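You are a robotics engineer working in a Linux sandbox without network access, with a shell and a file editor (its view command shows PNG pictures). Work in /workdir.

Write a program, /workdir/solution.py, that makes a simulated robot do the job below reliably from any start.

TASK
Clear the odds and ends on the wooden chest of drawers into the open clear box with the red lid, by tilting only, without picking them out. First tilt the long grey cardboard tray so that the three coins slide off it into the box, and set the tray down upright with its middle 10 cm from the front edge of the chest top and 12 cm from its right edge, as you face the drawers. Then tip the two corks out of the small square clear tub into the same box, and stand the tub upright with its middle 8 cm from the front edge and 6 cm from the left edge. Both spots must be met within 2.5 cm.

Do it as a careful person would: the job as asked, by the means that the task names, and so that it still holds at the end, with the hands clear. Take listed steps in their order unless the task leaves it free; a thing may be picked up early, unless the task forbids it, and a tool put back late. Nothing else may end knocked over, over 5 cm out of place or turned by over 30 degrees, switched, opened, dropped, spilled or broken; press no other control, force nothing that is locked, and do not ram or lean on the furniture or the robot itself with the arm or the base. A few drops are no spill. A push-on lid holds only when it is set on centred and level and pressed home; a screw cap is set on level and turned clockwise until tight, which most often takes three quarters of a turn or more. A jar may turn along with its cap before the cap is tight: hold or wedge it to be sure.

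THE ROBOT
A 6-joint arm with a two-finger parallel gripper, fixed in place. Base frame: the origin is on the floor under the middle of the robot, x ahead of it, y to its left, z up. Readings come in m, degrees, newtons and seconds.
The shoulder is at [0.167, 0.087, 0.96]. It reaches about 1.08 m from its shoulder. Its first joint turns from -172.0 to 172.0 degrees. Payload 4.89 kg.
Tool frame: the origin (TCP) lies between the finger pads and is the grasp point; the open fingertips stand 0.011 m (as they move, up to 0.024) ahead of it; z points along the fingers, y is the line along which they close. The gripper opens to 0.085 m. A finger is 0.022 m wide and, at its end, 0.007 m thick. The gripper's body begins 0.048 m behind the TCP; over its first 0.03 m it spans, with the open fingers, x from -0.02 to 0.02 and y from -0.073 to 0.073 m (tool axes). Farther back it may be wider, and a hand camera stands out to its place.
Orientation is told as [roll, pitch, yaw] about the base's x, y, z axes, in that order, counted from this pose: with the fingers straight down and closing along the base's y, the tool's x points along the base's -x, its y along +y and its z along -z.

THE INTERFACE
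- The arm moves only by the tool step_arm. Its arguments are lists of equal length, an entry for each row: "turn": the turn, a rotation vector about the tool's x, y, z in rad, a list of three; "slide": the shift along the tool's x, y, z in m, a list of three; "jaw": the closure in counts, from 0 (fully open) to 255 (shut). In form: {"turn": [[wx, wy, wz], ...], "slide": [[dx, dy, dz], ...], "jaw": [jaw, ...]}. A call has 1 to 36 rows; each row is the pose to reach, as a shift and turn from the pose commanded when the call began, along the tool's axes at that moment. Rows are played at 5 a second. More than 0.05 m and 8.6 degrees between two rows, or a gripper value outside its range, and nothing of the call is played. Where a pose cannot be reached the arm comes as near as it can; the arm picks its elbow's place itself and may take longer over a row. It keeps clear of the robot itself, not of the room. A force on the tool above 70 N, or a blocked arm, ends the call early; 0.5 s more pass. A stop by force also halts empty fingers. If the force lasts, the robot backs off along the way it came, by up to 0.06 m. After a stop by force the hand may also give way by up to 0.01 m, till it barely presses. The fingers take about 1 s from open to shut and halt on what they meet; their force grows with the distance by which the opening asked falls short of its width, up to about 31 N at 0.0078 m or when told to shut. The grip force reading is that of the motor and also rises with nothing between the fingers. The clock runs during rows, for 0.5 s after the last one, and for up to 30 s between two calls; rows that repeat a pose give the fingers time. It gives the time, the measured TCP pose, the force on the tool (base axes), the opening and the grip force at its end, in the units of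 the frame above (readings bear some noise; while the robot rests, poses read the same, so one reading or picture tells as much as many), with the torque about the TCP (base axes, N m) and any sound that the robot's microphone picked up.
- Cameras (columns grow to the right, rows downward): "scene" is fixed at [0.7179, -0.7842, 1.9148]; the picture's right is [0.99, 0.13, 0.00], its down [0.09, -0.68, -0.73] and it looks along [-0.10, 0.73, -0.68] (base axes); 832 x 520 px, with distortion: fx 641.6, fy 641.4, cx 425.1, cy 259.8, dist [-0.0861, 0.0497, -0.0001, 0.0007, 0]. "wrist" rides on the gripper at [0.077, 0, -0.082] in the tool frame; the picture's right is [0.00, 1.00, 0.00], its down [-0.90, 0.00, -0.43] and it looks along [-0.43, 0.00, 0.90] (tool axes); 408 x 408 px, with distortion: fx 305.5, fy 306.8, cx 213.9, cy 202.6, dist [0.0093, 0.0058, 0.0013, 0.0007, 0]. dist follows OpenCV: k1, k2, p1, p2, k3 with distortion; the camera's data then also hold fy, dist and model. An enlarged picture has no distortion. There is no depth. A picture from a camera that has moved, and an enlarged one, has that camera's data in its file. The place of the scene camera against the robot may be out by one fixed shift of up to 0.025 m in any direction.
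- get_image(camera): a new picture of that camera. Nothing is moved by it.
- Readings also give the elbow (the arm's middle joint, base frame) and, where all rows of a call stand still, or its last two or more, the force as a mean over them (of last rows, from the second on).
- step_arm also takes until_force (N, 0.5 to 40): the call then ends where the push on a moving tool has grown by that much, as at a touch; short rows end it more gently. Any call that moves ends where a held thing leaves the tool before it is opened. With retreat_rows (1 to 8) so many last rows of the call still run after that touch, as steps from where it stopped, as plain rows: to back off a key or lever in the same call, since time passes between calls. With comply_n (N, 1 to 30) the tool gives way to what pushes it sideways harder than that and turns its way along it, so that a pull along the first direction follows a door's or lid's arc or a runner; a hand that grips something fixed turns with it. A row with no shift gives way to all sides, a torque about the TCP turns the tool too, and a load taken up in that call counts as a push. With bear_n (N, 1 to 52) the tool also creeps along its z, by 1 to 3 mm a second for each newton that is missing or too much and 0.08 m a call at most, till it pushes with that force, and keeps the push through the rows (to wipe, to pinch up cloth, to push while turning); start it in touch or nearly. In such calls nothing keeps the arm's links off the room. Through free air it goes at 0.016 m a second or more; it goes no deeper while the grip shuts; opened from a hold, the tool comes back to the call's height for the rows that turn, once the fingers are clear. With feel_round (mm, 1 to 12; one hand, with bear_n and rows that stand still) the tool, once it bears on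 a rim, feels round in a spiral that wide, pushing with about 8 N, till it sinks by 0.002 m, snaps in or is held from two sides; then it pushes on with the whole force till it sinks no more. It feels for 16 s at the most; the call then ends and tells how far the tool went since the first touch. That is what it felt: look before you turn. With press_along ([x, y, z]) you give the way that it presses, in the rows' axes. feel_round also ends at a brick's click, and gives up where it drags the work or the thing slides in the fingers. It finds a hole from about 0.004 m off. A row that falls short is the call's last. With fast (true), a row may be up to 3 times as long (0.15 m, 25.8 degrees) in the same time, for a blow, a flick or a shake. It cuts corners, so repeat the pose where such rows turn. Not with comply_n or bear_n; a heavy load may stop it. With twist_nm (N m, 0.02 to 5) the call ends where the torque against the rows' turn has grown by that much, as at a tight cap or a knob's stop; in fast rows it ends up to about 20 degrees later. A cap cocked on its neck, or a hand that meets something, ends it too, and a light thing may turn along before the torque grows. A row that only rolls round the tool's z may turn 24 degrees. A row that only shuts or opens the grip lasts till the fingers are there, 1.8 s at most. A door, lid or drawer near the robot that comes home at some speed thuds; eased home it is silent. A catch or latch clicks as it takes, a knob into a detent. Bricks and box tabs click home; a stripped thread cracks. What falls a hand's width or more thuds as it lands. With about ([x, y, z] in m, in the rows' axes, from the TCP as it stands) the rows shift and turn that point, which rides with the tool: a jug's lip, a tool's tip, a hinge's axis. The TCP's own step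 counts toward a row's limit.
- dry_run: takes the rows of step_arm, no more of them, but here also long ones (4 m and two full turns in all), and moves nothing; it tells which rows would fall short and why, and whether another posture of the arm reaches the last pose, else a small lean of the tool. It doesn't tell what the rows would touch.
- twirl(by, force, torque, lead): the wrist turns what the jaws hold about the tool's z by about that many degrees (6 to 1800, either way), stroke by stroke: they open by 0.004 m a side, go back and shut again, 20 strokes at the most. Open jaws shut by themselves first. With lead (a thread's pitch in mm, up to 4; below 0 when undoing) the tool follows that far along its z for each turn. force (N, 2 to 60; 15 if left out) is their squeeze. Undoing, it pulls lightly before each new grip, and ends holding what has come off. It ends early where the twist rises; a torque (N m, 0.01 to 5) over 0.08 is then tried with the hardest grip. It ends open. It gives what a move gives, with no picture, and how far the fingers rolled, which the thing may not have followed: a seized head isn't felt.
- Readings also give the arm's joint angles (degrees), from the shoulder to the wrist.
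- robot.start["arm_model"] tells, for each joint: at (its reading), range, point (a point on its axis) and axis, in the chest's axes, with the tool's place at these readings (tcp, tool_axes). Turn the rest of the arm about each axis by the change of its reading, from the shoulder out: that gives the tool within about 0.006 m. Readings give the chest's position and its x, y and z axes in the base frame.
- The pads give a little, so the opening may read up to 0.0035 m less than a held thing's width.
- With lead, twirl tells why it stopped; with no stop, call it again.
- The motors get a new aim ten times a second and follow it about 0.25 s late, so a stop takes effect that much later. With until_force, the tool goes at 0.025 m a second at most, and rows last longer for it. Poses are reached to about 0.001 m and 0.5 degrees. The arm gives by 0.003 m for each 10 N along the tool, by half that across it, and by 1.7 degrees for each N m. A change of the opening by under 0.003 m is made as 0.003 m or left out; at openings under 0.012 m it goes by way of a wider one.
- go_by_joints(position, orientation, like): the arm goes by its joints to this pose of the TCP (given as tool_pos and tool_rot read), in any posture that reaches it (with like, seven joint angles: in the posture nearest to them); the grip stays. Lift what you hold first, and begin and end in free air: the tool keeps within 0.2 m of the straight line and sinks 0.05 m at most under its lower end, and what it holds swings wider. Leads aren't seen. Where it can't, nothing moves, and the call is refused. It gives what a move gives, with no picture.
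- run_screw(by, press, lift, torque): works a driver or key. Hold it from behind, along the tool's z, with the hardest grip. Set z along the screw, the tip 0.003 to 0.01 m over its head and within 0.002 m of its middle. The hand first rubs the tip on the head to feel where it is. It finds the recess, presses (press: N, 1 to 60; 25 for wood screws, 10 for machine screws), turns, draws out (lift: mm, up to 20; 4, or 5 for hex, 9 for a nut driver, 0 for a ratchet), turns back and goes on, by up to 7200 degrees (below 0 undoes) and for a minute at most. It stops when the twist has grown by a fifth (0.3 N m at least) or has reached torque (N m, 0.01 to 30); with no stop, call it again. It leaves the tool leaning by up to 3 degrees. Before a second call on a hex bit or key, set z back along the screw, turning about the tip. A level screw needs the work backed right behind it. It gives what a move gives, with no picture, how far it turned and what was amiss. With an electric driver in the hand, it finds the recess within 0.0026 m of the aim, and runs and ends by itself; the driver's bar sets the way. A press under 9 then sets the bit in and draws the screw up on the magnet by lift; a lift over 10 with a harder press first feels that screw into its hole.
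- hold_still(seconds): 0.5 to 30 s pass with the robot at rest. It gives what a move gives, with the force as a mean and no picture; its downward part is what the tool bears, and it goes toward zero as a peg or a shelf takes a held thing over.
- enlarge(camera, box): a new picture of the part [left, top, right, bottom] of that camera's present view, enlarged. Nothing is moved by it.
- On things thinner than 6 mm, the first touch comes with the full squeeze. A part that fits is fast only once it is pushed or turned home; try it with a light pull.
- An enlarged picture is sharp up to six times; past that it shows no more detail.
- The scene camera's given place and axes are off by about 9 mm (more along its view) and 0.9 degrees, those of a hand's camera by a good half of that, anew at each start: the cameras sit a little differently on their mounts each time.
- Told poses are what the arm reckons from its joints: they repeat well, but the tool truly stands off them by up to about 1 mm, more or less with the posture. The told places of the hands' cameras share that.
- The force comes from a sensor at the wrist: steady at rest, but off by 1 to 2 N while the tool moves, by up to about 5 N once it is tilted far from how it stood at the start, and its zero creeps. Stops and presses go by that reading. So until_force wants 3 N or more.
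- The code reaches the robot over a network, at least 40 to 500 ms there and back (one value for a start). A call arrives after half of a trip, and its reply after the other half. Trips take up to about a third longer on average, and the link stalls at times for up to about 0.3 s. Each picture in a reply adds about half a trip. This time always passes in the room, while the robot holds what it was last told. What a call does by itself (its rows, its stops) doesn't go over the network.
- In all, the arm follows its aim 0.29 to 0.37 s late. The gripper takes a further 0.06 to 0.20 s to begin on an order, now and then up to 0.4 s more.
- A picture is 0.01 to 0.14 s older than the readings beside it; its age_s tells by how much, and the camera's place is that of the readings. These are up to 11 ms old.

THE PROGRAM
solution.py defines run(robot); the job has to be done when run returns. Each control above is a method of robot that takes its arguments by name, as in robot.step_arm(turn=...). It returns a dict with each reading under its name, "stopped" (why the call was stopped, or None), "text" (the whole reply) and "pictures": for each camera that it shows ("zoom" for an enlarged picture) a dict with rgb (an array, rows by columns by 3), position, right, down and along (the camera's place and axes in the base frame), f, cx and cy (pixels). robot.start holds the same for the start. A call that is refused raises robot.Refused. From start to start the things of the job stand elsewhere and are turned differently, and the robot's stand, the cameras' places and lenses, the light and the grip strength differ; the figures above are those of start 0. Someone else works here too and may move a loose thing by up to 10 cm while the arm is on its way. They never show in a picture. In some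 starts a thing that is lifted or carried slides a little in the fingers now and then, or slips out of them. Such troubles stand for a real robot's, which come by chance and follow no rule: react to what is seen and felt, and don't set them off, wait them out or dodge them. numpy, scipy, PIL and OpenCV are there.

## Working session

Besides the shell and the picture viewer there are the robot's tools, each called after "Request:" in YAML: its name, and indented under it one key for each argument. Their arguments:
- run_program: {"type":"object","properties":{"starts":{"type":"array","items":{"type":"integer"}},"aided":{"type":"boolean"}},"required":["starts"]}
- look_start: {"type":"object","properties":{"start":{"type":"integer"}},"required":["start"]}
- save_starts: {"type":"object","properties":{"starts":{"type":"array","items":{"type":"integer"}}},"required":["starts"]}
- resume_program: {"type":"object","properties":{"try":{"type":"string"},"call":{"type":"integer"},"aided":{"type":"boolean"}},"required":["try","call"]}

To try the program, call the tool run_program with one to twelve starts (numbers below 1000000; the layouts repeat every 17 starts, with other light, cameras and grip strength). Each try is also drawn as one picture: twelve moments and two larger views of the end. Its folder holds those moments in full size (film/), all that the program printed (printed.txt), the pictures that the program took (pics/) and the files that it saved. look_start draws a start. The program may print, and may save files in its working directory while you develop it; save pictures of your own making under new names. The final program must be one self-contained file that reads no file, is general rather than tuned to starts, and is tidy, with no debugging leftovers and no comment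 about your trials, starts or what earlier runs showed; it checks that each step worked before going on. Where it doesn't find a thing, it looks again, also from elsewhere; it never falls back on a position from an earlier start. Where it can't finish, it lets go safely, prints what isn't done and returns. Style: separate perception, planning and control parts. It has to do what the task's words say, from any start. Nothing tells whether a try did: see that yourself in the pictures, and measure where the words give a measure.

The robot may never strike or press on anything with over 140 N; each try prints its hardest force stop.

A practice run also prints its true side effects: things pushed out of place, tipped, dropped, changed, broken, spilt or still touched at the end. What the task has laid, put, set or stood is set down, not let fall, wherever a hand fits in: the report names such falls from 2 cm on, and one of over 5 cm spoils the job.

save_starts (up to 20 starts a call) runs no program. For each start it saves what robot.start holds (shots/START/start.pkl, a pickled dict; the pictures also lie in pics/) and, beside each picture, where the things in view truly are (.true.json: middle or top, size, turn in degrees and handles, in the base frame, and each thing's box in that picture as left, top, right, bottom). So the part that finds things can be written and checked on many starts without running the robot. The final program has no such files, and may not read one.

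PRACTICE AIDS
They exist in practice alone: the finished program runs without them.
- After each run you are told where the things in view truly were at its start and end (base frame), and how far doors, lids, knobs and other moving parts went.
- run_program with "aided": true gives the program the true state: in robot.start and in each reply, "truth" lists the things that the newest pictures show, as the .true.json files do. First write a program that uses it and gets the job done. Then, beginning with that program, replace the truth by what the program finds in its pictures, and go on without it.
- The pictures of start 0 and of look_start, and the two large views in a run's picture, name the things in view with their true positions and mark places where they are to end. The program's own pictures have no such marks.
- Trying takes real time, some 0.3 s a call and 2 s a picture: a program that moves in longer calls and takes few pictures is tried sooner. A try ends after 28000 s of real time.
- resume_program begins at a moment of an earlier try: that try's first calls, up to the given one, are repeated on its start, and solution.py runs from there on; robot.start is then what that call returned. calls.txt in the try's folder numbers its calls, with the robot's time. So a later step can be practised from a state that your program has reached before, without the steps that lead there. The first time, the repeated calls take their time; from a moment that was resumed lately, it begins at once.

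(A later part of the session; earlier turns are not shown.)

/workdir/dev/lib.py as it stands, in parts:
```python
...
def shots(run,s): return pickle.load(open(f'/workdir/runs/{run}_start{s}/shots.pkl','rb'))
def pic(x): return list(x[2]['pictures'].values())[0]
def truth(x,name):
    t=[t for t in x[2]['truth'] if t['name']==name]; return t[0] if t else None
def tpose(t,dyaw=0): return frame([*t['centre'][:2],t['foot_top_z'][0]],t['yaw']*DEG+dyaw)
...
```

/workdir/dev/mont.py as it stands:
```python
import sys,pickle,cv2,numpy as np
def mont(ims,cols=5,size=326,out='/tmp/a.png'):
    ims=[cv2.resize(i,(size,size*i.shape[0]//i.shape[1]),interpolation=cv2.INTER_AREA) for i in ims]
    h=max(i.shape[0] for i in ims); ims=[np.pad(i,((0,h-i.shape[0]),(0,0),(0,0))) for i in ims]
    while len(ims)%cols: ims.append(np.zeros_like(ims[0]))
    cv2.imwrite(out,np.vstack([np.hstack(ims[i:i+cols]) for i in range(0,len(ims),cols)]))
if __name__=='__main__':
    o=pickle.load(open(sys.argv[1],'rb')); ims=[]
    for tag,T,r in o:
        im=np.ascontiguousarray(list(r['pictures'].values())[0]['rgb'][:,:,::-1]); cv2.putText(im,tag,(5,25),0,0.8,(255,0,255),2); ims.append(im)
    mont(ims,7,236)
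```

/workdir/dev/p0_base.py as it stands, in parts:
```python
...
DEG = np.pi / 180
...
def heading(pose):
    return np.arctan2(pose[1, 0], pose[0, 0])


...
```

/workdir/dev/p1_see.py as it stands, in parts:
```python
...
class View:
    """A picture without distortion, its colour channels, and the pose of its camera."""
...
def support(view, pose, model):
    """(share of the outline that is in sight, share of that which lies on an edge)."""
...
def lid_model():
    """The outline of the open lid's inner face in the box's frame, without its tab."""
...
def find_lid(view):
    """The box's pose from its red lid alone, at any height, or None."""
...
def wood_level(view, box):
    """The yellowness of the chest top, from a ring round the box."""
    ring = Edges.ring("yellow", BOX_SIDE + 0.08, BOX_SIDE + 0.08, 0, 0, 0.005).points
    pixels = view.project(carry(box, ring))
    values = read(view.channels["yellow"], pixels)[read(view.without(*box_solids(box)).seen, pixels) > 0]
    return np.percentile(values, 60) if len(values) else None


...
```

```bash
cd /workdir/dev && cat p2_plan.py
```

```text
# ======================================================================================
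# Planning
# ======================================================================================

TIP_GAP = 0.003
HOVER, CLEAR_OF_RIM = 0.07, 0.035
LEAST_REACH = 0.002
POUR_TILT = 135 * DEG
WALL_UNIT_DEPTH, WALL_UNIT_ABOVE = 0.13, 0.42

# The hand as balls in the tool frame: x, y, z, radius.
FINGER_BALLS = np.array([(0, side * 0.044, z, 0.011) for side in (-1, 1) for z in (0.006, -0.008, -0.022)])
HAND_BALLS = np.array(
    [(0, side * 0.056, z, 0.018) for side in (-1, 1) for z in (-0.042, -0.06, -0.078)]
    + [(0, y, z, 0.02) for y in (-0.025, 0, 0.025) for z in (-0.068, -0.092)]
    + [(0, 0, z, 0.04) for z in (-0.12, -0.145, -0.17, -0.2)]
    + [(-0.043, y, z, 0.016) for y in (-0.008, 0.008) for z in (-0.093, -0.112)]
    + [(0.08, 0, -0.103, 0.022), (0.052, 0, -0.118, 0.012), (0, 0, -0.242, 0.05), (0, 0, -0.27, 0.048)])


def between(start, end, step=0.015, turn_step=5 * DEG, spin=0):
    """Poses from start to end on a straight line. The tool's x swings round the vertical by the
    short way, plus `spin` whole turns, while its lean changes evenly."""
    def split(pose):
        yaw = np.arctan2(pose[0, 1], -pose[1, 1])
        return yaw, frame(yaw=-yaw)[:3, :3] @ pose[:3, :3]

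    (yaw, first), (last_yaw, last) = split(start), split(end)
    swing = wrap(last_yaw - yaw) + 2 * np.pi * spin
    lean = Rotation.from_matrix(last @ first.T).as_rotvec()
    shift = end[:3, 3] - start[:3, 3]
    count = max(np.linalg.norm(shift) / step, np.hypot(swing, np.linalg.norm(lean)) / turn_step)
    share = np.linspace(0, 1, int(count) + 2)
    poses = frame(start[:3, 3] + share[:, None] * shift, yaw + share * swing)
    poses[:, :3, :3] = poses[:, :3, :3] @ Rotation.from_rotvec(share[:, None] * lean).as_matrix() @ first
    return poses


def through(*poses):
    return np.concatenate([between(a, b) for a, b in zip(poses, poses[1:])])


class Arm:
    """The arm's kinematics in its working posture: elbow up, wrist not flipped."""

    def __init__(self, start):
        model = start["arm_model"]
        points, axes = np.array(model["point"]), np.array(model["axis"])
        self.base = np.array(start["chest position"]) + points[0]
        self.upper, self.fore = (np.linalg.norm(np.cross(points[j] - points[i], axes[1]))
                                 for i, j in ((1, 3), (3, 4)))
        self.offset = (points[5] - points[0]) @ axes[1]
        self.wrist = abs((points[6] - points[5]) @ axes[5])
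        self.hand = (np.array(model["tcp"]) - points[5]) @ axes[6]
        self.roll_limit = model["range"][6][1] * DEG

    def solve(self, poses):
        """For tool poses: the reach to spare (below 0 where the posture won't do), the last joint's
        angle, and the balls of wrist and forearm."""
        along = poses[:, :3, 2]
        centre = poses[:, :3, 3] - self.hand * along
        flat = centre[:, :2] - self.base[:2]
        pan = np.arctan2(flat[:, 1], flat[:, 0]) - np.arcsin(
            np.minimum(self.offset / np.linalg.norm(flat, axis=1), 1))
        left = np.stack([-np.sin(pan), np.cos(pan), 0 * pan], 1)
        link = np.cross(along, left)
        bend = np.linalg.norm(link, axis=1)
        link /= np.maximum(bend, 1e-9)[:, None]
        corner = centre - self.wrist * link
        tip = corner - self.offset * left
        span = np.linalg.norm(tip - self.base, axis=1)
        roll = np.arctan2(np.sum(poses[:, :3, 1] * link, 1), -np.sum(poses[:, :3, 0] * link, 1))
        usable = (bend > np.sin(20 * DEG)) & (abs(roll) < self.roll_limit - 4 * DEG)
        spare = np.where(usable, self.upper + self.fore - span, -1.0)
        line = (tip - self.base) / span[:, None]
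        ahead = (span ** 2 + self.upper ** 2 - self.fore ** 2) / (2 * span)
        rise = np.sqrt(np.maximum(self.upper ** 2 - ahead ** 2, 0))
        elbow = self.base + ahead[:, None] * line + rise[:, None] * np.cross(line, left)
        balls = [(centre + corner) / 2, corner, corner - 0.03 * link, (corner + tip) / 2, tip]
        balls += [tip + share * (elbow - tip) for share in (0.15, 0.3, 0.5)]
        return spare, roll, np.stack(balls, 1)


class Obstacles:
    """The room as blocks, without the container `but`."""

    def __init__(self, world, but=None):
        blocks = []

        def add(pose, low, high):
            low, high = np.array(low, float), np.array(high, float)
            blocks.append((inverse(pose @ frame((low + high) / 2)), (high - low) / 2))

        add(world.chest, (-0.005, 0, -1), (world.depth, world.width, 0))
        add(world.chest, (world.depth, -1, -1), (world.depth + 1, 2, 2))
        add(world.chest, (world.depth - WALL_UNIT_DEPTH, 0.1, WALL_UNIT_ABOVE), (world.depth, world.width, 1))
        add(world.chest, (world.depth - 0.06, 0.4 * world.width, 0), (world.depth, 0.75 * world.width, 1))
        if world.box is not None:
            half = BOX_SIDE / 2
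            for quarter in range(4):
                add(world.box @ frame(yaw=quarter * np.pi / 2), (half - 0.004, -half, 0), (half, half, BOX_HEIGHT))
            add(lid_frame(world.box), (0, -half, -0.006), (LID_LENGTH + 0.012, half, 0.004))
        for kind, pose in world.things.items():
            if kind is not but:
                add(pose, (-kind.length / 2, -kind.width / 2, 0), (kind.length / 2, kind.width / 2, kind.filled_height))
        for pose, size in world.clutter:
            add(pose, (-size[0] / 2, -size[1] / 2, 0), (size[0] / 2, size[1] / 2, size[2]))
        self.frames = np.array([block[0] for block in blocks], np.float32)
        self.halves = np.array([block[1] for block in blocks], np.float32)

    def gap(self, centres, radii, with_chest=True):
        """The least gap to any block for each set of balls (poses, balls, 3)."""
        first = 0 if with_chest else 1
        frames, halves = self.frames[first:], self.halves[first:]
        local = centres.astype(np.float32) @ frames[:, :3, :3].reshape(-1, 3).T + frames[:, :3, 3].ravel()
        beyond = np.maximum(abs(local) - halves.ravel(), 0).reshape(*centres.shape[:2], -1, 3)
        return (np.sqrt(np.einsum("pbki,pbki->pbk", beyond, beyond).min(2)) - radii).min(1)


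@dataclass
class Hold:
    """A container in the fingers: its pose in the tool frame, with its x towards the pouring lip."""
    kind: Kind
    pose: np.ndarray

    @staticmethod
    def leaning(kind, lean):
        """The hold across the width, the hand leaning away from the lip with its camera uppermost."""
        height = TIP_GAP + TIP_GRIPPING * np.cos(lean) + FINGER_HALF_WIDTH * np.sin(lean)
        return Hold(kind, inverse(frame((-kind.grip_back, 0, height), pitch=-lean, roll=np.pi)))

    def tool_for(self, container):
        return container @ inverse(self.pose)

    def balls(self):
        kind, radius = self.kind, self.kind.height / 2
        xs, ys = (np.linspace(radius - size / 2, size / 2 - radius, int(size / radius))
                  for size in (kind.length, kind.width))
        rim = [(x, y, radius) for x in xs for y in ys if x in xs[[0, -1]] or y in ys[[0, -1]]]
        return carry(self.pose, rim), 1.2 * radius


@dataclass
class Pour:
    """Tool poses from level to fully tilted, with the tilt at each."""
    poses: np.ndarray
    tilts: np.ndarray
    cost: float


class Planner:
    """Finds grips, pours, set-downs and routes that are in reach and clear of the room."""

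    def __init__(self, arm, world):
        self.arm, self.world = arm, world

    def gaps(self, poses, obstacles, hold=None):
        """Clearance of arm, hand and load at each pose. Fingers and load may come down on the chest."""
        low_centres, low_radii = FINGER_BALLS[:, :3], FINGER_BALLS[:, 3]
        if hold:
            centres, radius = hold.balls()
            low_centres = np.vstack([low_centres, centres])
            low_radii = np.append(low_radii, np.full(len(centres), radius))
        return np.minimum.reduce([
            obstacles.gap(self.arm.solve(poses)[2], 0.052),
            obstacles.gap(carry(poses, HAND_BALLS[:, :3]), HAND_BALLS[:, 3]),
            obstacles.gap(carry(poses, low_centres), low_radii, with_chest=False)])

    def spare_reach(self, poses):
        spare, roll, _ = self.arm.solve(poses)
        return -1.0 if np.any(abs(np.diff(roll)) > np.pi) else spare.min()

    def strain(self, poses, obstacles, hold=None):
        """How tight a motion is in reach and clearance; infinite where it cannot be made."""
        spare = self.spare_reach(poses)
        if spare < LEAST_REACH:
            return np.inf
        gap = self.gaps(poses, obstacles, hold).min()
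        if gap < 0.002:
            return np.inf
        return max(0.015 - spare, 0) / 0.015 + (max(0.018 - gap, 0) / 0.008) ** 2

    def descent(self, tool):
        """The way down to a tool pose: upright near the end, and from nearer the robot if reach is short."""
        inward = np.append(self.arm.base[:2] - tool[:2, 3], 0)
        for pull in (0, 0.015, 0.03, 0.045):
            hover = shifted(raised(tool, HOVER), pull * inward / np.linalg.norm(inward))
            if self.spare_reach(hover[None]) > 0.008:
                break
        return through(hover, raised(tool, CLEAR_OF_RIM), tool)

    def lookout(self, eye, target, mount, liked_heading):
        """A tool pose in easy reach that has the hand's camera at `eye` looking at `target`, with the
        top of its picture towards the liked heading if the arm allows. None if there is none."""
        along = (target - eye) / np.linalg.norm(target - eye)
        for turn in sorted(np.arange(-180, 180, 5) * DEG, key=abs):
            right = np.cross(along, (np.cos(liked_heading + turn), np.sin(liked_heading + turn), 0.5))
            right /= np.linalg.norm(right)
            camera = frame(eye)
            camera[:3, :3] = np.stack([right, np.cross(along, right), along], 1)
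            tool = camera @ inverse(mount)
            spare, roll, _ = self.arm.solve(tool[None])
            if spare[0] > 0.015 and abs(roll[0]) < self.arm.roll_limit - 7 * DEG:
                return tool
        return None

    def route(self, start, end, hold=None, but=None):
        """The cheapest of some paths from start to end, straight or by way of points higher up
        and nearer to the robot."""
        obstacles = Obstacles(self.world, hold.kind if hold else but)
        ends = np.array([start, end])
        spare = min(0.004, self.arm.solve(ends)[0].min() - 0.002)
        room = min(0.02, self.gaps(ends, obstacles, hold).min() - 0.002)
        front = -self.world.chest[:3, 0]
        low, high = sorted((start[2, 3], end[2, 3]))
        levels = [(start[2, 3], end[2, 3])] + [(high + up, high + up) for up in (0, 0.04, 0.1, 0.18)]
        pulls = (0, 0.05, 0.12, 0.2)
        options = sorted(((first + last - low - high + 0.8 * (out + back) + 0.5 * abs(spin), first, last, out, back, spin)
                          for first, last in levels for out in pulls for back in pulls for spin in (0, -1, 1)))
        for _, first, last, out, back, spin in options:
            leave, arrive = raised(start, first - start[2, 3]), raised(end, last - end[2, 3])
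            turn_from, turn_to = shifted(leave, out * front), shifted(arrive, back * front)
            path = np.concatenate([through(start, leave, turn_from), between(turn_from, turn_to, spin=spin),
                                   through(turn_to, arrive, end)])
            if self.spare_reach(path) >= spare and self.gaps(path, obstacles, hold).min() >= room:
                return path
        return None

    def pour(self, hold, start):
        """The best way to tilt the held container over the box, with the lip as low as is safe.
        The container may swing round the vertical while the tilt is still small."""
        kind, box = hold.kind, self.world.box
        obstacles = Obstacles(self.world, kind)
        tilts = np.arange(0, POUR_TILT + 0.01, 7.5 * DEG)
        swung = np.clip((tilts - 15 * DEG) / (70 * DEG), 0, 1)
        to_tool = frame((-kind.length / 2, 0, -kind.height)) @ inverse(hold.pose)
        heights = BOX_HEIGHT + np.arange(-0.025, 0.1, 0.01)
        floor = BOX_HEIGHT + np.interp(tilts, (30 * DEG, 85 * DEG), (kind.height + 0.015, -0.03))

        def poses_at(yaws, lip_heights):
            lips = box[:3, 3] + np.stack([-0.02 * np.cos(yaws), -0.02 * np.sin(yaws), lip_heights], 1)
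            return frame(lips, yaws, tilts) @ to_tool

        firsts = heading(box) + np.arange(0, 360, 15) * DEG
        rolls = self.arm.solve(frame(box[:3, 3], firsts) @ to_tool)[1] - self.arm.solve(start[None])[1]
        options = sorted(((abs(roll) + abs(swing)) / (75 * DEG), first, swing)
                         for first, roll in zip(firsts, rolls) for swing in np.arange(-90, 91, 15) * DEG)
        best = None
        for cost, first, swing in options:
            if best and cost >= best.cost:
                break
            yaws = first + swing * swung
            if self.spare_reach(poses_at(yaws, floor)) < LEAST_REACH:
                continue
            stack = np.concatenate([poses_at(yaws, np.full(len(tilts), height)) for height in heights])
            tight = (self.gaps(stack, obstacles, hold) < 0.018).reshape(len(heights), -1)
            if tight[-1].any():
                continue
            least = np.maximum(heights[0] + 0.01 * np.maximum.accumulate(tight[::-1]).sum(0), floor)
            lip_heights = np.max(least - 0.05 * abs(tilts[:, None] - tilts), 1)
            poses = poses_at(yaws, lip_heights)
            cost += self.strain(poses, obstacles, hold)
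            cost += (lip_heights[tilts >= 90 * DEG].mean() - heights[0]) / 0.02
            if np.isfinite(cost) and (best is None or cost < best.cost):
                best = Pour(poses, tilts, cost)
        return best

    def set_down(self, hold, place, liked_heading):
        """(cost, tool pose) for standing the held container at a place, turned so that all is clear."""
        obstacles = Obstacles(self.world, hold.kind)
        best = (np.inf, None)
        square = heading(self.world.chest)
        for yaw in square + np.arange(0, 360, 15) * DEG:
            tool = hold.tool_for(frame(place, yaw))
            cost = (abs(wrap(yaw - liked_heading)) / (90 * DEG) + abs(wrap(yaw - square, np.pi / 2)) / (30 * DEG)
                    + self.strain(self.descent(tool), obstacles, hold))
            if cost < best[0]:
                best = (cost, tool)
        return best

    def grips(self, kind, pouring):
        """Ways to take a container that let the rest be done, best first: (hold, tool pose)."""
        obstacles = Obstacles(self.world, kind)
        found = []
        for side in range(kind.sides):
            container = self.world.things[kind] @ frame(yaw=2 * np.pi * side / kind.sides)
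            for rank, lean in enumerate(kind.leans):
                hold = Hold.leaning(kind, lean * DEG)
                tool = hold.tool_for(container)
                cost = 0.5 * rank + self.strain(self.descent(tool), obstacles)
                if np.isfinite(cost):
                    cost += self.set_down(hold, self.world.spot(kind), heading(container))[0]
                if np.isfinite(cost) and pouring:
                    pour = self.pour(hold, tool)
                    cost += pour.cost if pour else np.inf
                if np.isfinite(cost):
                    found.append((cost, hold, tool))
        return [(hold, tool) for _, hold, tool in sorted(found, key=lambda option: option[0])]
```

```bash
cd /workdir/dev && cat aided.py lib.py t_survey.py
```

```text
import pickle
SHUT=255
class Driver:
    def __init__(self, robot):
        self.robot, self.jaw, self.reading = robot, 0, robot.start
    @property
    def pose(self):
        roll, pitch, yaw = np.array(self.reading["tool_rot"]) * DEG
        return frame(self.reading["tool_pos"], yaw, pitch, roll) @ frame(pitch=np.pi)
    def play(self, poses, **options):
        rows = inverse(self.pose) @ poses
        self.reading = self.robot.step_arm(turn=Rotation.from_matrix(rows[:, :3, :3]).as_rotvec().tolist(),
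                                           slide=rows[:, :3, 3].tolist(), jaw=[self.jaw] * len(rows), **options)
        r=self.reading
        if r['stopped'] or 'heard' in r: LOG('   !',r['clock'],(r['stopped'] or '')[:160],r.get('heard'))
        0 and print('  ',r['clock'],r['tool_pos'],r['tool_rot'],'F',r['wrist_force'],'M',r['moment'],'op',r['opening'],r['grasp_force'],r['stopped'],[(k,r[k]) for k in r if k not in KNOWN], 'miss %.1f'%(1000*np.linalg.norm(self.pose[:3,3]-poses[-1,:3,3])))
        return self.reading['stopped']
    def follow(self, path, speed=0.15, turn_speed=35 * DEG, **options):
        path = np.concatenate([self.pose[None], path])
        turns = Rotation.from_matrix(path[:, :3, :3])
        steps = np.maximum(np.linalg.norm(np.diff(path[:, :3, 3], axis=0), axis=1) / speed,
                           (turns[:-1].inv() * turns[1:]).magnitude() / turn_speed)
        times = np.append(0, np.cumsum(steps + 1e-6))
        from scipy.spatial.transform import Slerp
        slerp=Slerp(times,turns)
        calls = int(times[-1] / 4.5) + 1
        for call in range(calls):
            span = times[-1] / calls
            count = int(span / 0.2) + 3
            pace = np.minimum(np.minimum(np.arange(1, count + 1), np.arange(count, 0, -1)) / 3, 1)
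            at = np.minimum(span * (call + np.cumsum(pace) / pace.sum()), times[-1])
            rows = frame(np.stack([np.interp(at, times, path[:, i, 3]) for i in range(3)], 1))
            rows[:, :3, :3] = slerp(at).as_matrix()
            if self.play(rows, **options): return True
        return False
    def grip(self, jaw):
        self.jaw = jaw
        self.play(self.pose[None])
KNOWN=['stopped','text','truth','pictures','clock','tool_pos','tool_rot','wrist_force','moment','opening','grasp_force','joint angles','elbow','chest position','chest axes',"joints allow a turn about the tool's z of"]

LF=open('log.txt','w')
def LOG(*a): print(*a,file=LF,flush=True)
def run(robot):
    d=Driver(robot); arm=Arm(robot.start); shots=[]; cur=['egg tray','coin']; last={}
    def look(tag='',cam='wrist'):
        r=robot.get_image(camera=cam); shots.append((tag,d.pose,r,d.reading['opening'])); pickle.dump(shots,open('shots.pkl','wb'))
        out=[]
        for t in r['truth']:
            if t['name']==cur[0]:
                loc=carry(inverse(d.pose),[t['centre']])[0]
                out.append(f"{t['centre']} loc {np.round(loc*1000).astype(int)} y{t.get('yaw')} t{t.get('tilt')}")
            elif t['name'] in ('egg tray','small tub','leftovers box','battery charger'):
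                if t['name'] in last and np.linalg.norm(np.subtract(last[t['name']],t['centre']))>0.003: out.append(f"MOVED {t['name']} {t['centre']} {t['yaw']}")
            last[t['name']]=t.get('centre')
        LOG(tag,d.reading['clock'],d.reading['opening'],d.reading['grasp_force'],out,[round(t['centre'][2],3) for t in r['truth'] if t['name']==cur[1]])
        return r['truth']
    def upd(truth):
        for t in truth:
            if 'centre' not in t or 'size' not in t: continue
            p=frame([*t['centre'][:2],0.885],t.get('yaw',0)*DEG)
            if t['name']=='egg tray': w.things[TRAY]=p
            if t['name']=='small tub': w.things[TUB]=p
            if t['name']=='leftovers box': w.box=p@frame(yaw=np.pi/2)
    tr=robot.start['truth']
    b=[t for t in tr if t['name']=='leftovers box'][0]['centre']
    o=np.array([b[0]-.85,b[1]-.21,.885])
    w=World(frame(o+[.68,-.09,0]),.6,.42,None,{},[(frame(o+[.94,.35,0]),(.11,.09,.03))]); upd(tr)
    pl=Planner(arm,w)
    p=robot.start['pictures']['wrist']; C=frame(p['position']); C[:3,:3]=np.stack([p['right'],p['down'],p['along']],1); mount=inverse(d.pose)@C
    overs=[pl.lookout(o+[.75,.21+dy,.54],o+[.78,.21+dy,0],mount,0) for dy in (0.06,-0.04)]
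    for over in overs:
        d.follow(pl.route(d.pose,over),0.2,40*DEG); upd(look('over'))
    for kind in (TRAY,TUB):
      cur[:]=['egg tray','coin'] if kind is TRAY else ['small tub','cork']
      for attempt in range(2):
        for i in range(3):
            hold,tool=pl.grips(kind,True)[0]
            down=pl.descent(tool); old=w.things[kind]
            d.follow(pl.route(d.pose,down[0]),0.2); upd(look('hover'))
            if np.linalg.norm(old[:3,3]-w.things[kind][:3,3])<0.003: break
        d.follow(down,0.06); look('down')
        d.jaw=74 if kind is TRAY else 100; d.play(np.array([d.pose]*3))
        pour=pl.pour(hold,tool)
        lost=d.follow(pl.route(d.pose,pour.poses[0],hold),0.1); upd([t for t in look('start') if 'box' in t['name']])
        if not lost:
            look('scene','scene')
            pour=pl.pour(hold,d.pose)
            lost=d.follow(pour.poses,0.1,25*DEG)
        if not lost: lost=d.follow(pour.poses[::-1],0.12); look('back')
        if not lost:
            _,tool=pl.set_down(hold,w.spot(kind),heading(tool@hold.pose))
            down=pl.descent(tool)
            lost=d.follow(pl.route(d.pose,down[0],hold),0.1); look('preset')
        if not lost:
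            d.follow(between(d.pose,raised(tool,0.015)),0.06)
            d.follow(raised(tool,-0.01)[None],0.008,until_force=4)
            d.grip(0)
            d.follow(down[::-1],0.08); upd(look('placed')); break
        LOG('LOST'); look('lostscene','scene'); d.grip(0); d.follow(raised(d.pose,0.05)[None]); d.follow(pl.route(d.pose,over),0.2); upd(look('over'))
    d.follow(pl.route(d.pose,over),0.2); upd(look('end'))
import pickle,time,json,glob,sys
exec(open('/workdir/dev/p0_base.py').read()+open('/workdir/dev/p1_see.py').read()+open('/workdir/dev/p2_plan.py').read())
from mont import mont
def shots(run,s): return pickle.load(open(f'/workdir/runs/{run}_start{s}/shots.pkl','rb'))
def pic(x): return list(x[2]['pictures'].values())[0]
def truth(x,name):
    t=[t for t in x[2]['truth'] if t['name']==name]; return t[0] if t else None
def tpose(t,dyaw=0): return frame([*t['centre'][:2],t['foot_top_z'][0]],t['yaw']*DEG+dyaw)
def draw(p,parts,scale=2):
    im=p['rgb']
    if 'dist' in p: im=cv2.undistort(im,np.array([[p['f'],0,p['cx']],[0,p['fy'],p['cy']],[0,0,1]]),np.array(p['dist']))
    im=np.ascontiguousarray(cv2.resize(im,None,fx=scale,fy=scale,interpolation=cv2.INTER_CUBIC)[:,:,::-1])
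    for view,pose,model in parts:
        if pose is None: continue
        for e in model:
            px,n,off,st=nearest_edges(view,pose,e,2.5); sh=e.place(view,pose)[2]
            for q,o,s,v in zip(px,off,st,sh):
                if v: cv2.circle(im,tuple(np.clip(((q+.5)*scale-.5)*16,-1e5,1e5).astype(int)),24,(255,0,0) if np.isnan(s) else (0,255,0) if s>.45 and abs(o)<1.6 else (255,0,255),-1,cv2.LINE_AA,4)
    return im
BASE=np.array([0.06,0,0.96])
from lib import *
np.set_printoptions(precision=1,suppress=True,linewidth=200)
ims=[]
for s in range(3,11):
    o=shots('009',s); t0=time.time()
    vs=[View(pic(x)) for x in o[:2]]; tools=[x[1] for x in o[:2]]
    off=calibrate_on_fingers(vs[1],tools[1],0.0852); t1=time.time()
    box=find_lid(vs[1].moved(offset_frame(off))); t2=time.time()
    tb=tpose(truth(o[0],'leftovers box'),np.pi/2)
    if box is None: print(s,'no lid'); continue
    w,off2=measure_chest(vs,tools,0.0852,box,off,BASE); t3=time.time()
    sc=np.array([1e3]*3+[1/DEG]*3)
    print(s,'off',off*sc,off2*sc,'lid',(box-tb)[:3,3]*1e3,(w.box-tb)[:3,3]*1e3,round(heading(w.box)/DEG,1),'chest',(w.chest[:3,3]-tb[:3,3]-[-.17,-.3,0])*1e3,round(heading(w.chest)/DEG,1),round(w.width*1e3),round(w.depth*1e3))
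    v=vs[1].moved(offset_frame(off2)); vv=v.without(*finger_solids(tools[1],0.0852))
    for kind,n in((TRAY,'egg tray'),(TUB,'small tub')):
        p=find_container(vv,w,kind)
        if p is not None: w.things[kind]=p; print('    ',kind.name,(p-tpose(truth(o[1],n)))[:3,3]*1e3,round(wrap(heading(p),np.pi/2)/DEG,1),np.array(support(vv,p,container_model(kind)))*100,end='')
        else: print('   none',end='')
    print('  t',np.diff([t0,t1,t2,t3,time.time()]))
    ims.append(draw(pic(o[1]),[(v,tools[1],finger_model(0.0852)),(vv,w.chest,chest_model(w.depth,w.width)),(v,w.box,box_model())]+[(vv,p,container_model(k)) for k,p in w.things.items()]))
mont(ims[1:3],2,816)
```

```bash
cd /workdir/dev && cat mont.py && cat > v1.py <<'E'
from lib import *
ims=[]
for s in range(3,11):
    o=shots('009',s); ims.append(np.ascontiguousarray(pic(o[1])['rgb'][:,:,::-1]))
mont(ims,4,408)
o=shots('009',3)
print([x[0] for x in o])
for t in o[0][2]['truth']: print(t)
E
python v1.py
```

```text
import sys,pickle,cv2,numpy as np
def mont(ims,cols=5,size=326,out='/tmp/a.png'):
    ims=[cv2.resize(i,(size,size*i.shape[0]//i.shape[1]),interpolation=cv2.INTER_AREA) for i in ims]
    h=max(i.shape[0] for i in ims); ims=[np.pad(i,((0,h-i.shape[0]),(0,0),(0,0))) for i in ims]
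    while len(ims)%cols: ims.append(np.zeros_like(ims[0]))
    cv2.imwrite(out,np.vstack([np.hstack(ims[i:i+cols]) for i in range(0,len(ims),cols)]))
if __name__=='__main__':
    o=pickle.load(open(sys.argv[1],'rb')); ims=[]
    for tag,T,r in o:
        im=np.ascontiguousarray(list(r['pictures'].values())[0]['rgb'][:,:,::-1]); cv2.putText(im,tag,(5,25),0,0.8,(255,0,255),2); ims.append(im)
    mont(ims,7,236)
['over', 'over', 'hover', 'down', 'start', 'scene', 'back', 'preset', 'placed', 'hover', 'down', 'start', 'scene', 'back', 'preset', 'placed', 'end']
{'name': 'egg tray', 'centre': [0.93, 0.01, 0.896], 'size': [0.17, 0.065, 0.022], 'yaw': -90.0, 'tilt': 0, 'foot_top_z': [0.885, 0.907]}
{'name': 'leftovers box', 'centre': [0.85, 0.21, 0.925], 'size': [0.15, 0.15, 0.08], 'yaw': -90.0, 'tilt': 0, 'foot_top_z': [0.885, 0.965]}
{'name': 'coin', 'centre': [0.93, -0.025, 0.89], 'size': [0.024, 0.024, 0.002], 'yaw': -90.0, 'tilt': 0, 'foot_top_z': [0.889, 0.891]}
{'name': 'coin', 'centre': [0.93, 0.01, 0.89], 'size': [0.024, 0.024, 0.002], 'yaw': -90.0, 'tilt': 0, 'foot_top_z': [0.889, 0.891]}
{'name': 'coin', 'centre': [0.93, 0.045, 0.89], 'size': [0.024, 0.024, 0.002], 'yaw': -90.0, 'tilt': 0, 'foot_top_z': [0.889, 0.891]}
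{'name': 'hall chest top', 'top': [0.78, 0.21, 0.885], 'size': [0.54, 0.16], 'yaw': -90.0}
{'name': 'small tub', 'centre': [0.76, 0.38, 0.9], 'size': [0.06, 0.06, 0.03], 'yaw': -90.0, 'tilt': 0, 'foot_top_z': [0.885, 0.915]}
{'name': 'cork', 'centre': [0.773, 0.38, 0.909], 'size': [0.022, 0.022, 0.04], 'yaw': -90.0, 'tilt': 0, 'foot_top_z': [0.889, 0.929]}
{'name': 'cork', 'centre': [0.747, 0.38, 0.909], 'size': [0.022, 0.022, 0.04], 'yaw': -90.0, 'tilt': 0, 'foot_top_z': [0.889, 0.929]}
{'name': 'fuse board cover', 'centre': [1.016, 0.205, 1.42], 'handles': [[0.99, 0.08, 1.42]], 'moves': 'turns', 'axis': [0.0, 0.0, -1.0], 'pivot': [1.015, 0.37, 1.42], 'now': 0.0, 'shut_open': [0.0, 110.0]}
{'name': 'sockets breaker', 'centre': [1.039, 0.16, 1.426], 'handles': [[1.034, 0.16, 1.428]], 'moves': 'turns', 'axis': [0.0, 1.0, 0.0], 'pivot': [1.049, 0.16, 1.42], 'now': 60.0, 'shut_open': [0.0, 60.0]}
{'name': 'leftovers box lid', 'centre': [0.958, 0.21, 1.036], 'handles': [[0.991, 0.21, 1.106]], 'moves': 'turns', 'axis': [0.0, 1.0, 0.0], 'pivot': [0.925, 0.21, 0.967], 'now': 115.0, 'shut_open': [0.0, 115.0]}
{'name': 'battery charger plug', 'centre': [1.09, 0.26, 1.185], 'size': [0.036, 0.04, 0.043], 'yaw': -90.0, 'tilt': 90, 'foot_top_z': [1.165, 1.205]}
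```

View /tmp/a.png

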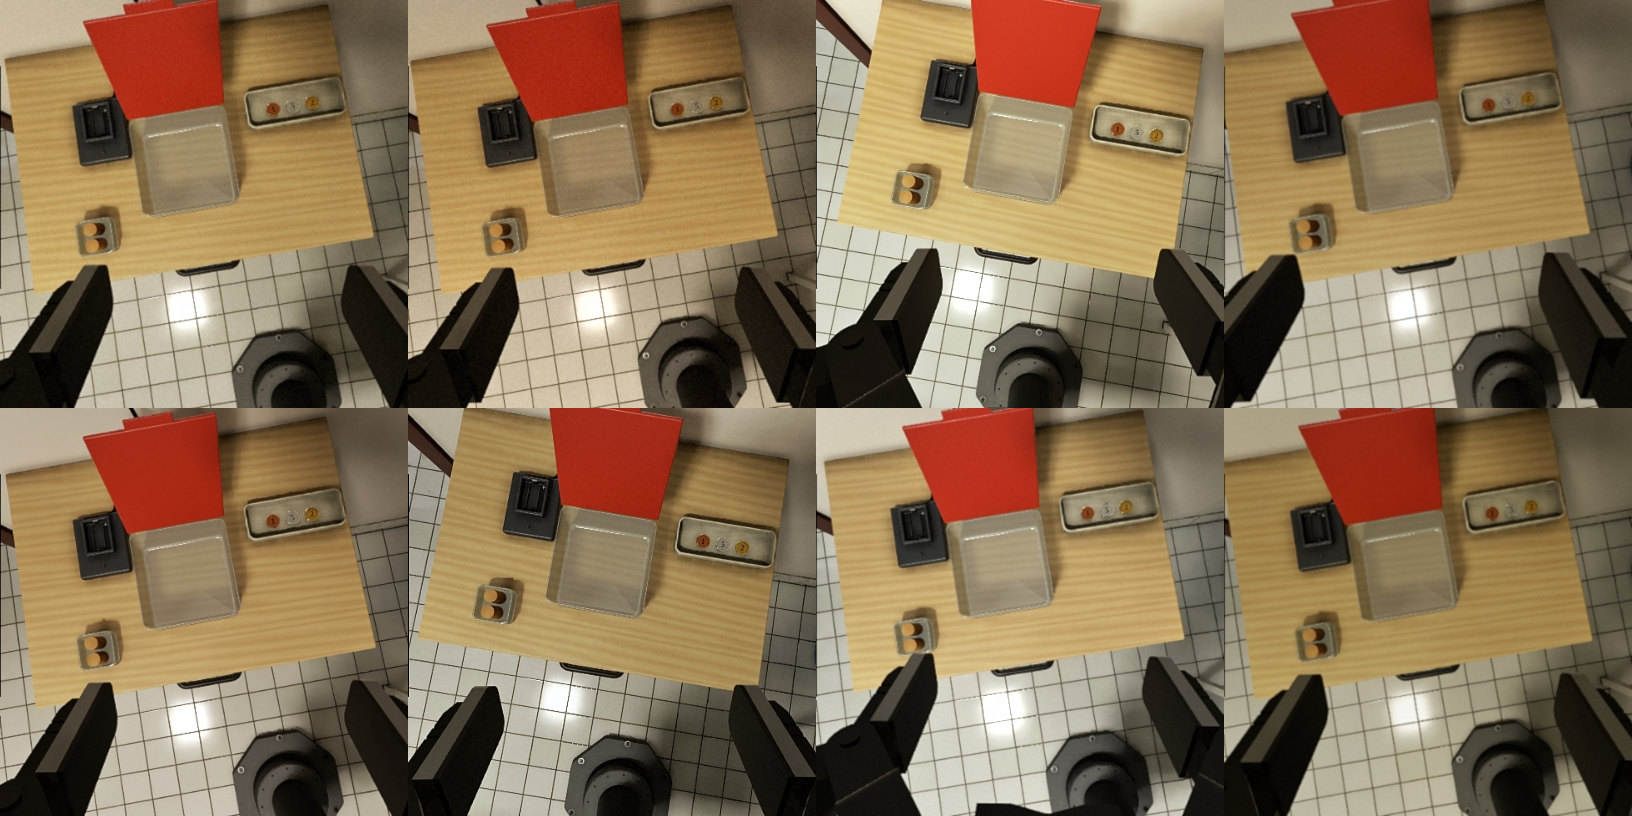

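View /workdir/start0/pics/000_scene.png

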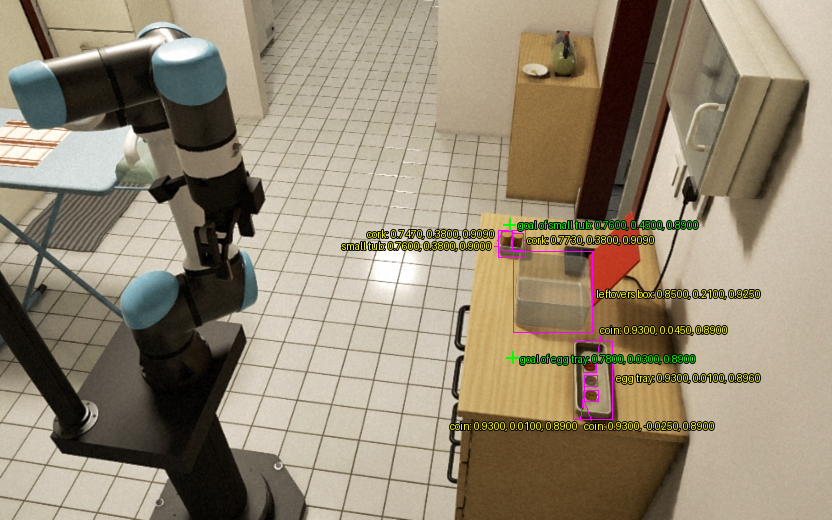

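```bash
cd /workdir/dev && cat > v2.py <<'E'
from lib import *
ims=[]
for s in range(0,12):
    st=pickle.load(open(f'/workdir/shots/{s}/start.pkl','rb'))
    ims.append(np.ascontiguousarray(st['pictures']['scene']['rgb'][:,:,::-1]))
    print(s,np.round(st['pictures']['scene']['position'],2),st['tool_pos'],st['tool_rot'],st['chest position'])
mont(ims,4,416)
E
python v2.py
```

```text
0 [ 0.72 -0.78  1.91] [0.3567, -0.1534, 1.3026] [0.0, 0.0, -0.1] [0.0001, -0.0, 0.9599]
1 [ 0.56 -0.39  1.73] [0.3813, -0.0726, 1.3046] [0.1, 0.0, 0.0] [-0.0, 0.0001, 0.96]
2 [ 0.52 -0.52  1.64] [0.3795, 0.0811, 1.2936] [0.0, 0.1, 0.0] [-0.0001, -0.0001, 0.96]
3 [ 0.49 -0.29  1.82] [0.3785, 0.0866, 1.3457] [0.0, -0.1, -0.1] [0.0, 0.0, 0.96]
4 [ 0.52 -0.47  1.64] [0.3797, 0.0807, 1.3344] [0.1, -0.1, 0.0] [-0.0001, 0.0001, 0.96]
5 [ 0.82 -0.49  1.69] [0.4225, -0.2154, 1.2544] [0.0, -0.1, 0.0] [0.0, 0.0001, 0.96]
6 [0.38 0.74 1.84] [0.2322, 0.3678, 1.2542] [0.0, 0.0, 0.0] [0.0, 0.0002, 0.9601]
7 [ 0.31 -0.49  1.6 ] [0.2859, 0.2615, 1.3415] [0.0, 0.0, 0.0] [0.0, 0.0001, 0.9601]
8 [ 0.32 -0.35  1.77] [0.3225, 0.2164, 1.3444] [0.1, -0.1, 0.0] [-0.0001, 0.0, 0.96]
9 [0.48 0.73 1.79] [0.3796, -0.081, 1.3456] [-0.1, -0.1, -0.1] [-0.0001, -0.0, 0.9601]
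10 [ 0.79 -0.62  1.99] [0.3773, 0.0916, 1.2976] [0.0, 0.0, 0.0] [-0.0001, -0.0001, 0.9602]
11 [ 0.49 -0.33  1.84] [0.3335, 0.2944, 1.2483] [0.1, 0.0, 0.0] [-0.0001, -0.0001, 0.9599]
```

View /tmp/a.png

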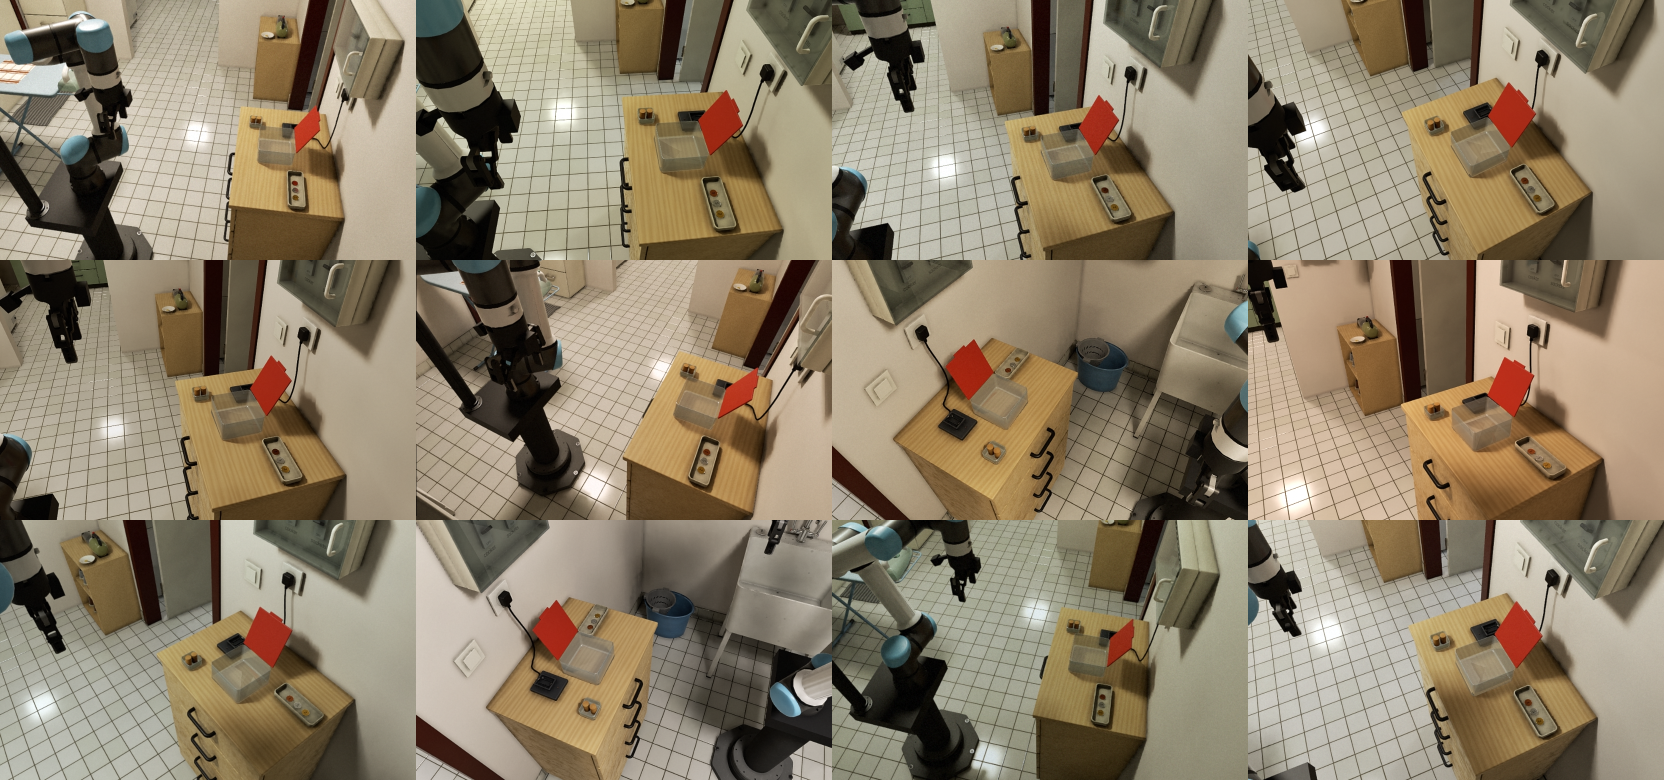

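```bash
cd /workdir/dev && cat > t_scene.py <<'E'
from lib import *
np.set_printoptions(precision=1,suppress=True,linewidth=200)
ims=[]
for s in range(0,17):
    st=pickle.load(open(f'/workdir/shots/{s}/start.pkl','rb'))
    tr=json.load(open(glob.glob(f'/workdir/shots/{s}/pics/*scene.true.json')[0]))
    tr=tr if isinstance(tr,list) else tr.get('things',tr)
    tb=tpose([t for t in tr if t['name']=='leftovers box'][0],np.pi/2)
    t0=time.time(); v=View(st['pictures']['scene']); box=find_lid(v)
    print(s,None if box is None else ((box-tb)[:3,3]*1e3,round(heading(box)/DEG,1),np.array(support(v,box,lid_model()))*100),round(time.time()-t0,2), tb[:3,3]*1e3)
E
python t_scene.py
```

```text
0 (array([  8.8, -21. ,  19.5]), np.float64(-0.6), array([100. ,  91.7])) 0.4 [850. 210. 885.]
1 (array([ -5.7, -22.4,  33.9]), np.float64(-1.1), array([100., 100.])) 0.36 [800. 210. 885.]
2 (array([ 4. , 16.1, -4.6]), np.float64(-0.2), array([100. ,  95.8])) 0.37 [800. 160. 885.]
3 (array([-20.1,   4. ,  -5.4]), np.float64(-0.7), array([100. ,  93.8])) 0.35 [850. 210. 885.]
4 (array([ 9.8, -2.6,  7.8]), np.float64(-1.0), array([100. ,  97.9])) 0.36 [800. 210. 885.]
5 (array([  4.5, -18.9,  31. ]), np.float64(-0.6), array([100. ,  93.8])) 0.35 [800. 160. 885.]
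6 (array([ 9.5, 11.3, -8.9]), np.float64(-0.4), array([100., 100.])) 0.35 [850. 210. 885.]
7 (array([7.2, 0.6, 9.2]), np.float64(0.5), array([100., 100.])) 0.35 [800. 210. 885.]
8 (array([ 27.9,   0.3, -20. ]), np.float64(0.9), array([100. ,  97.9])) 0.34 [800. 160. 885.]
9 (array([ -3.9, -13.8, -14.4]), np.float64(-1.1), array([100. ,  97.9])) 0.35 [850. 210. 885.]
10 (array([-15.5, -13. ,  40.9]), np.float64(-0.2), array([100. ,  93.8])) 0.35 [800. 210. 885.]
11 (array([-13.8,  -0.6,   3.5]), np.float64(1.0), array([100. ,  91.7])) 0.34 [800. 160. 885.]
12 (array([ 7.3,  3.3, -1.7]), np.float64(0.4), array([100. ,  97.9])) 0.33 [800. 210. 885.]
13 (array([ 0.6, 11.7, 14. ]), np.float64(1.1), array([100. ,  97.9])) 0.32 [800. 160. 885.]
14 (array([12.1, -5.1, 10. ]), np.float64(0.4), array([100. ,  97.9])) 0.32 [800. 160. 885.]
15 (array([-4.8, -8.8, 13.1]), np.float64(-0.4), array([100. ,  97.9])) 0.33 [800. 160. 885.]
16 (array([ 8.7,  8. , -0.5]), np.float64(-0.7), array([100. ,  85.4])) 0.34 [800. 160. 885.]
```

```bash
cd /workdir/dev && cat > v3.py <<'E'
from lib import *
ims=[]
for s in range(3,11):
    o=shots('009',s); v=View(pic(o[1])); tb=tpose(truth(o[0],'leftovers box'),np.pi/2)
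    lv=wood_level(v,tb); y=v.channels['yellow']
    print(s,round(lv,2),'wall',np.round([y[10,20],y[20,390],y[100,395]],2),'floor',np.round([y[330,150],y[200,395]],2))
    ims.append(cv2.applyColorMap(np.clip((y-lv+0.6)/1.0*255,0,255).astype(np.uint8),cv2.COLORMAP_TURBO))
mont(ims,4,408)
E
python v3.py
```

```text
3 0.58 wall [0.18 0.3  0.27] floor [0.12 0.21]
4 0.61 wall [0.24 0.36 0.31] floor [0.17 0.26]
5 0.52 wall [0.14 0.24 0.21] floor [0.08 0.19]
6 0.57 wall [0.19 0.29 0.25] floor [0.11 0.19]
7 0.55 wall [0.16 0.26 0.22] floor [0.14 0.18]
8 0.5 wall [0.13 0.23 0.2 ] floor [0.11 0.15]
9 0.49 wall [0.12 0.19 0.15] floor [0.06 0.11]
10 0.6 wall [0.22 0.32 0.28] floor [0.14 0.28]
```

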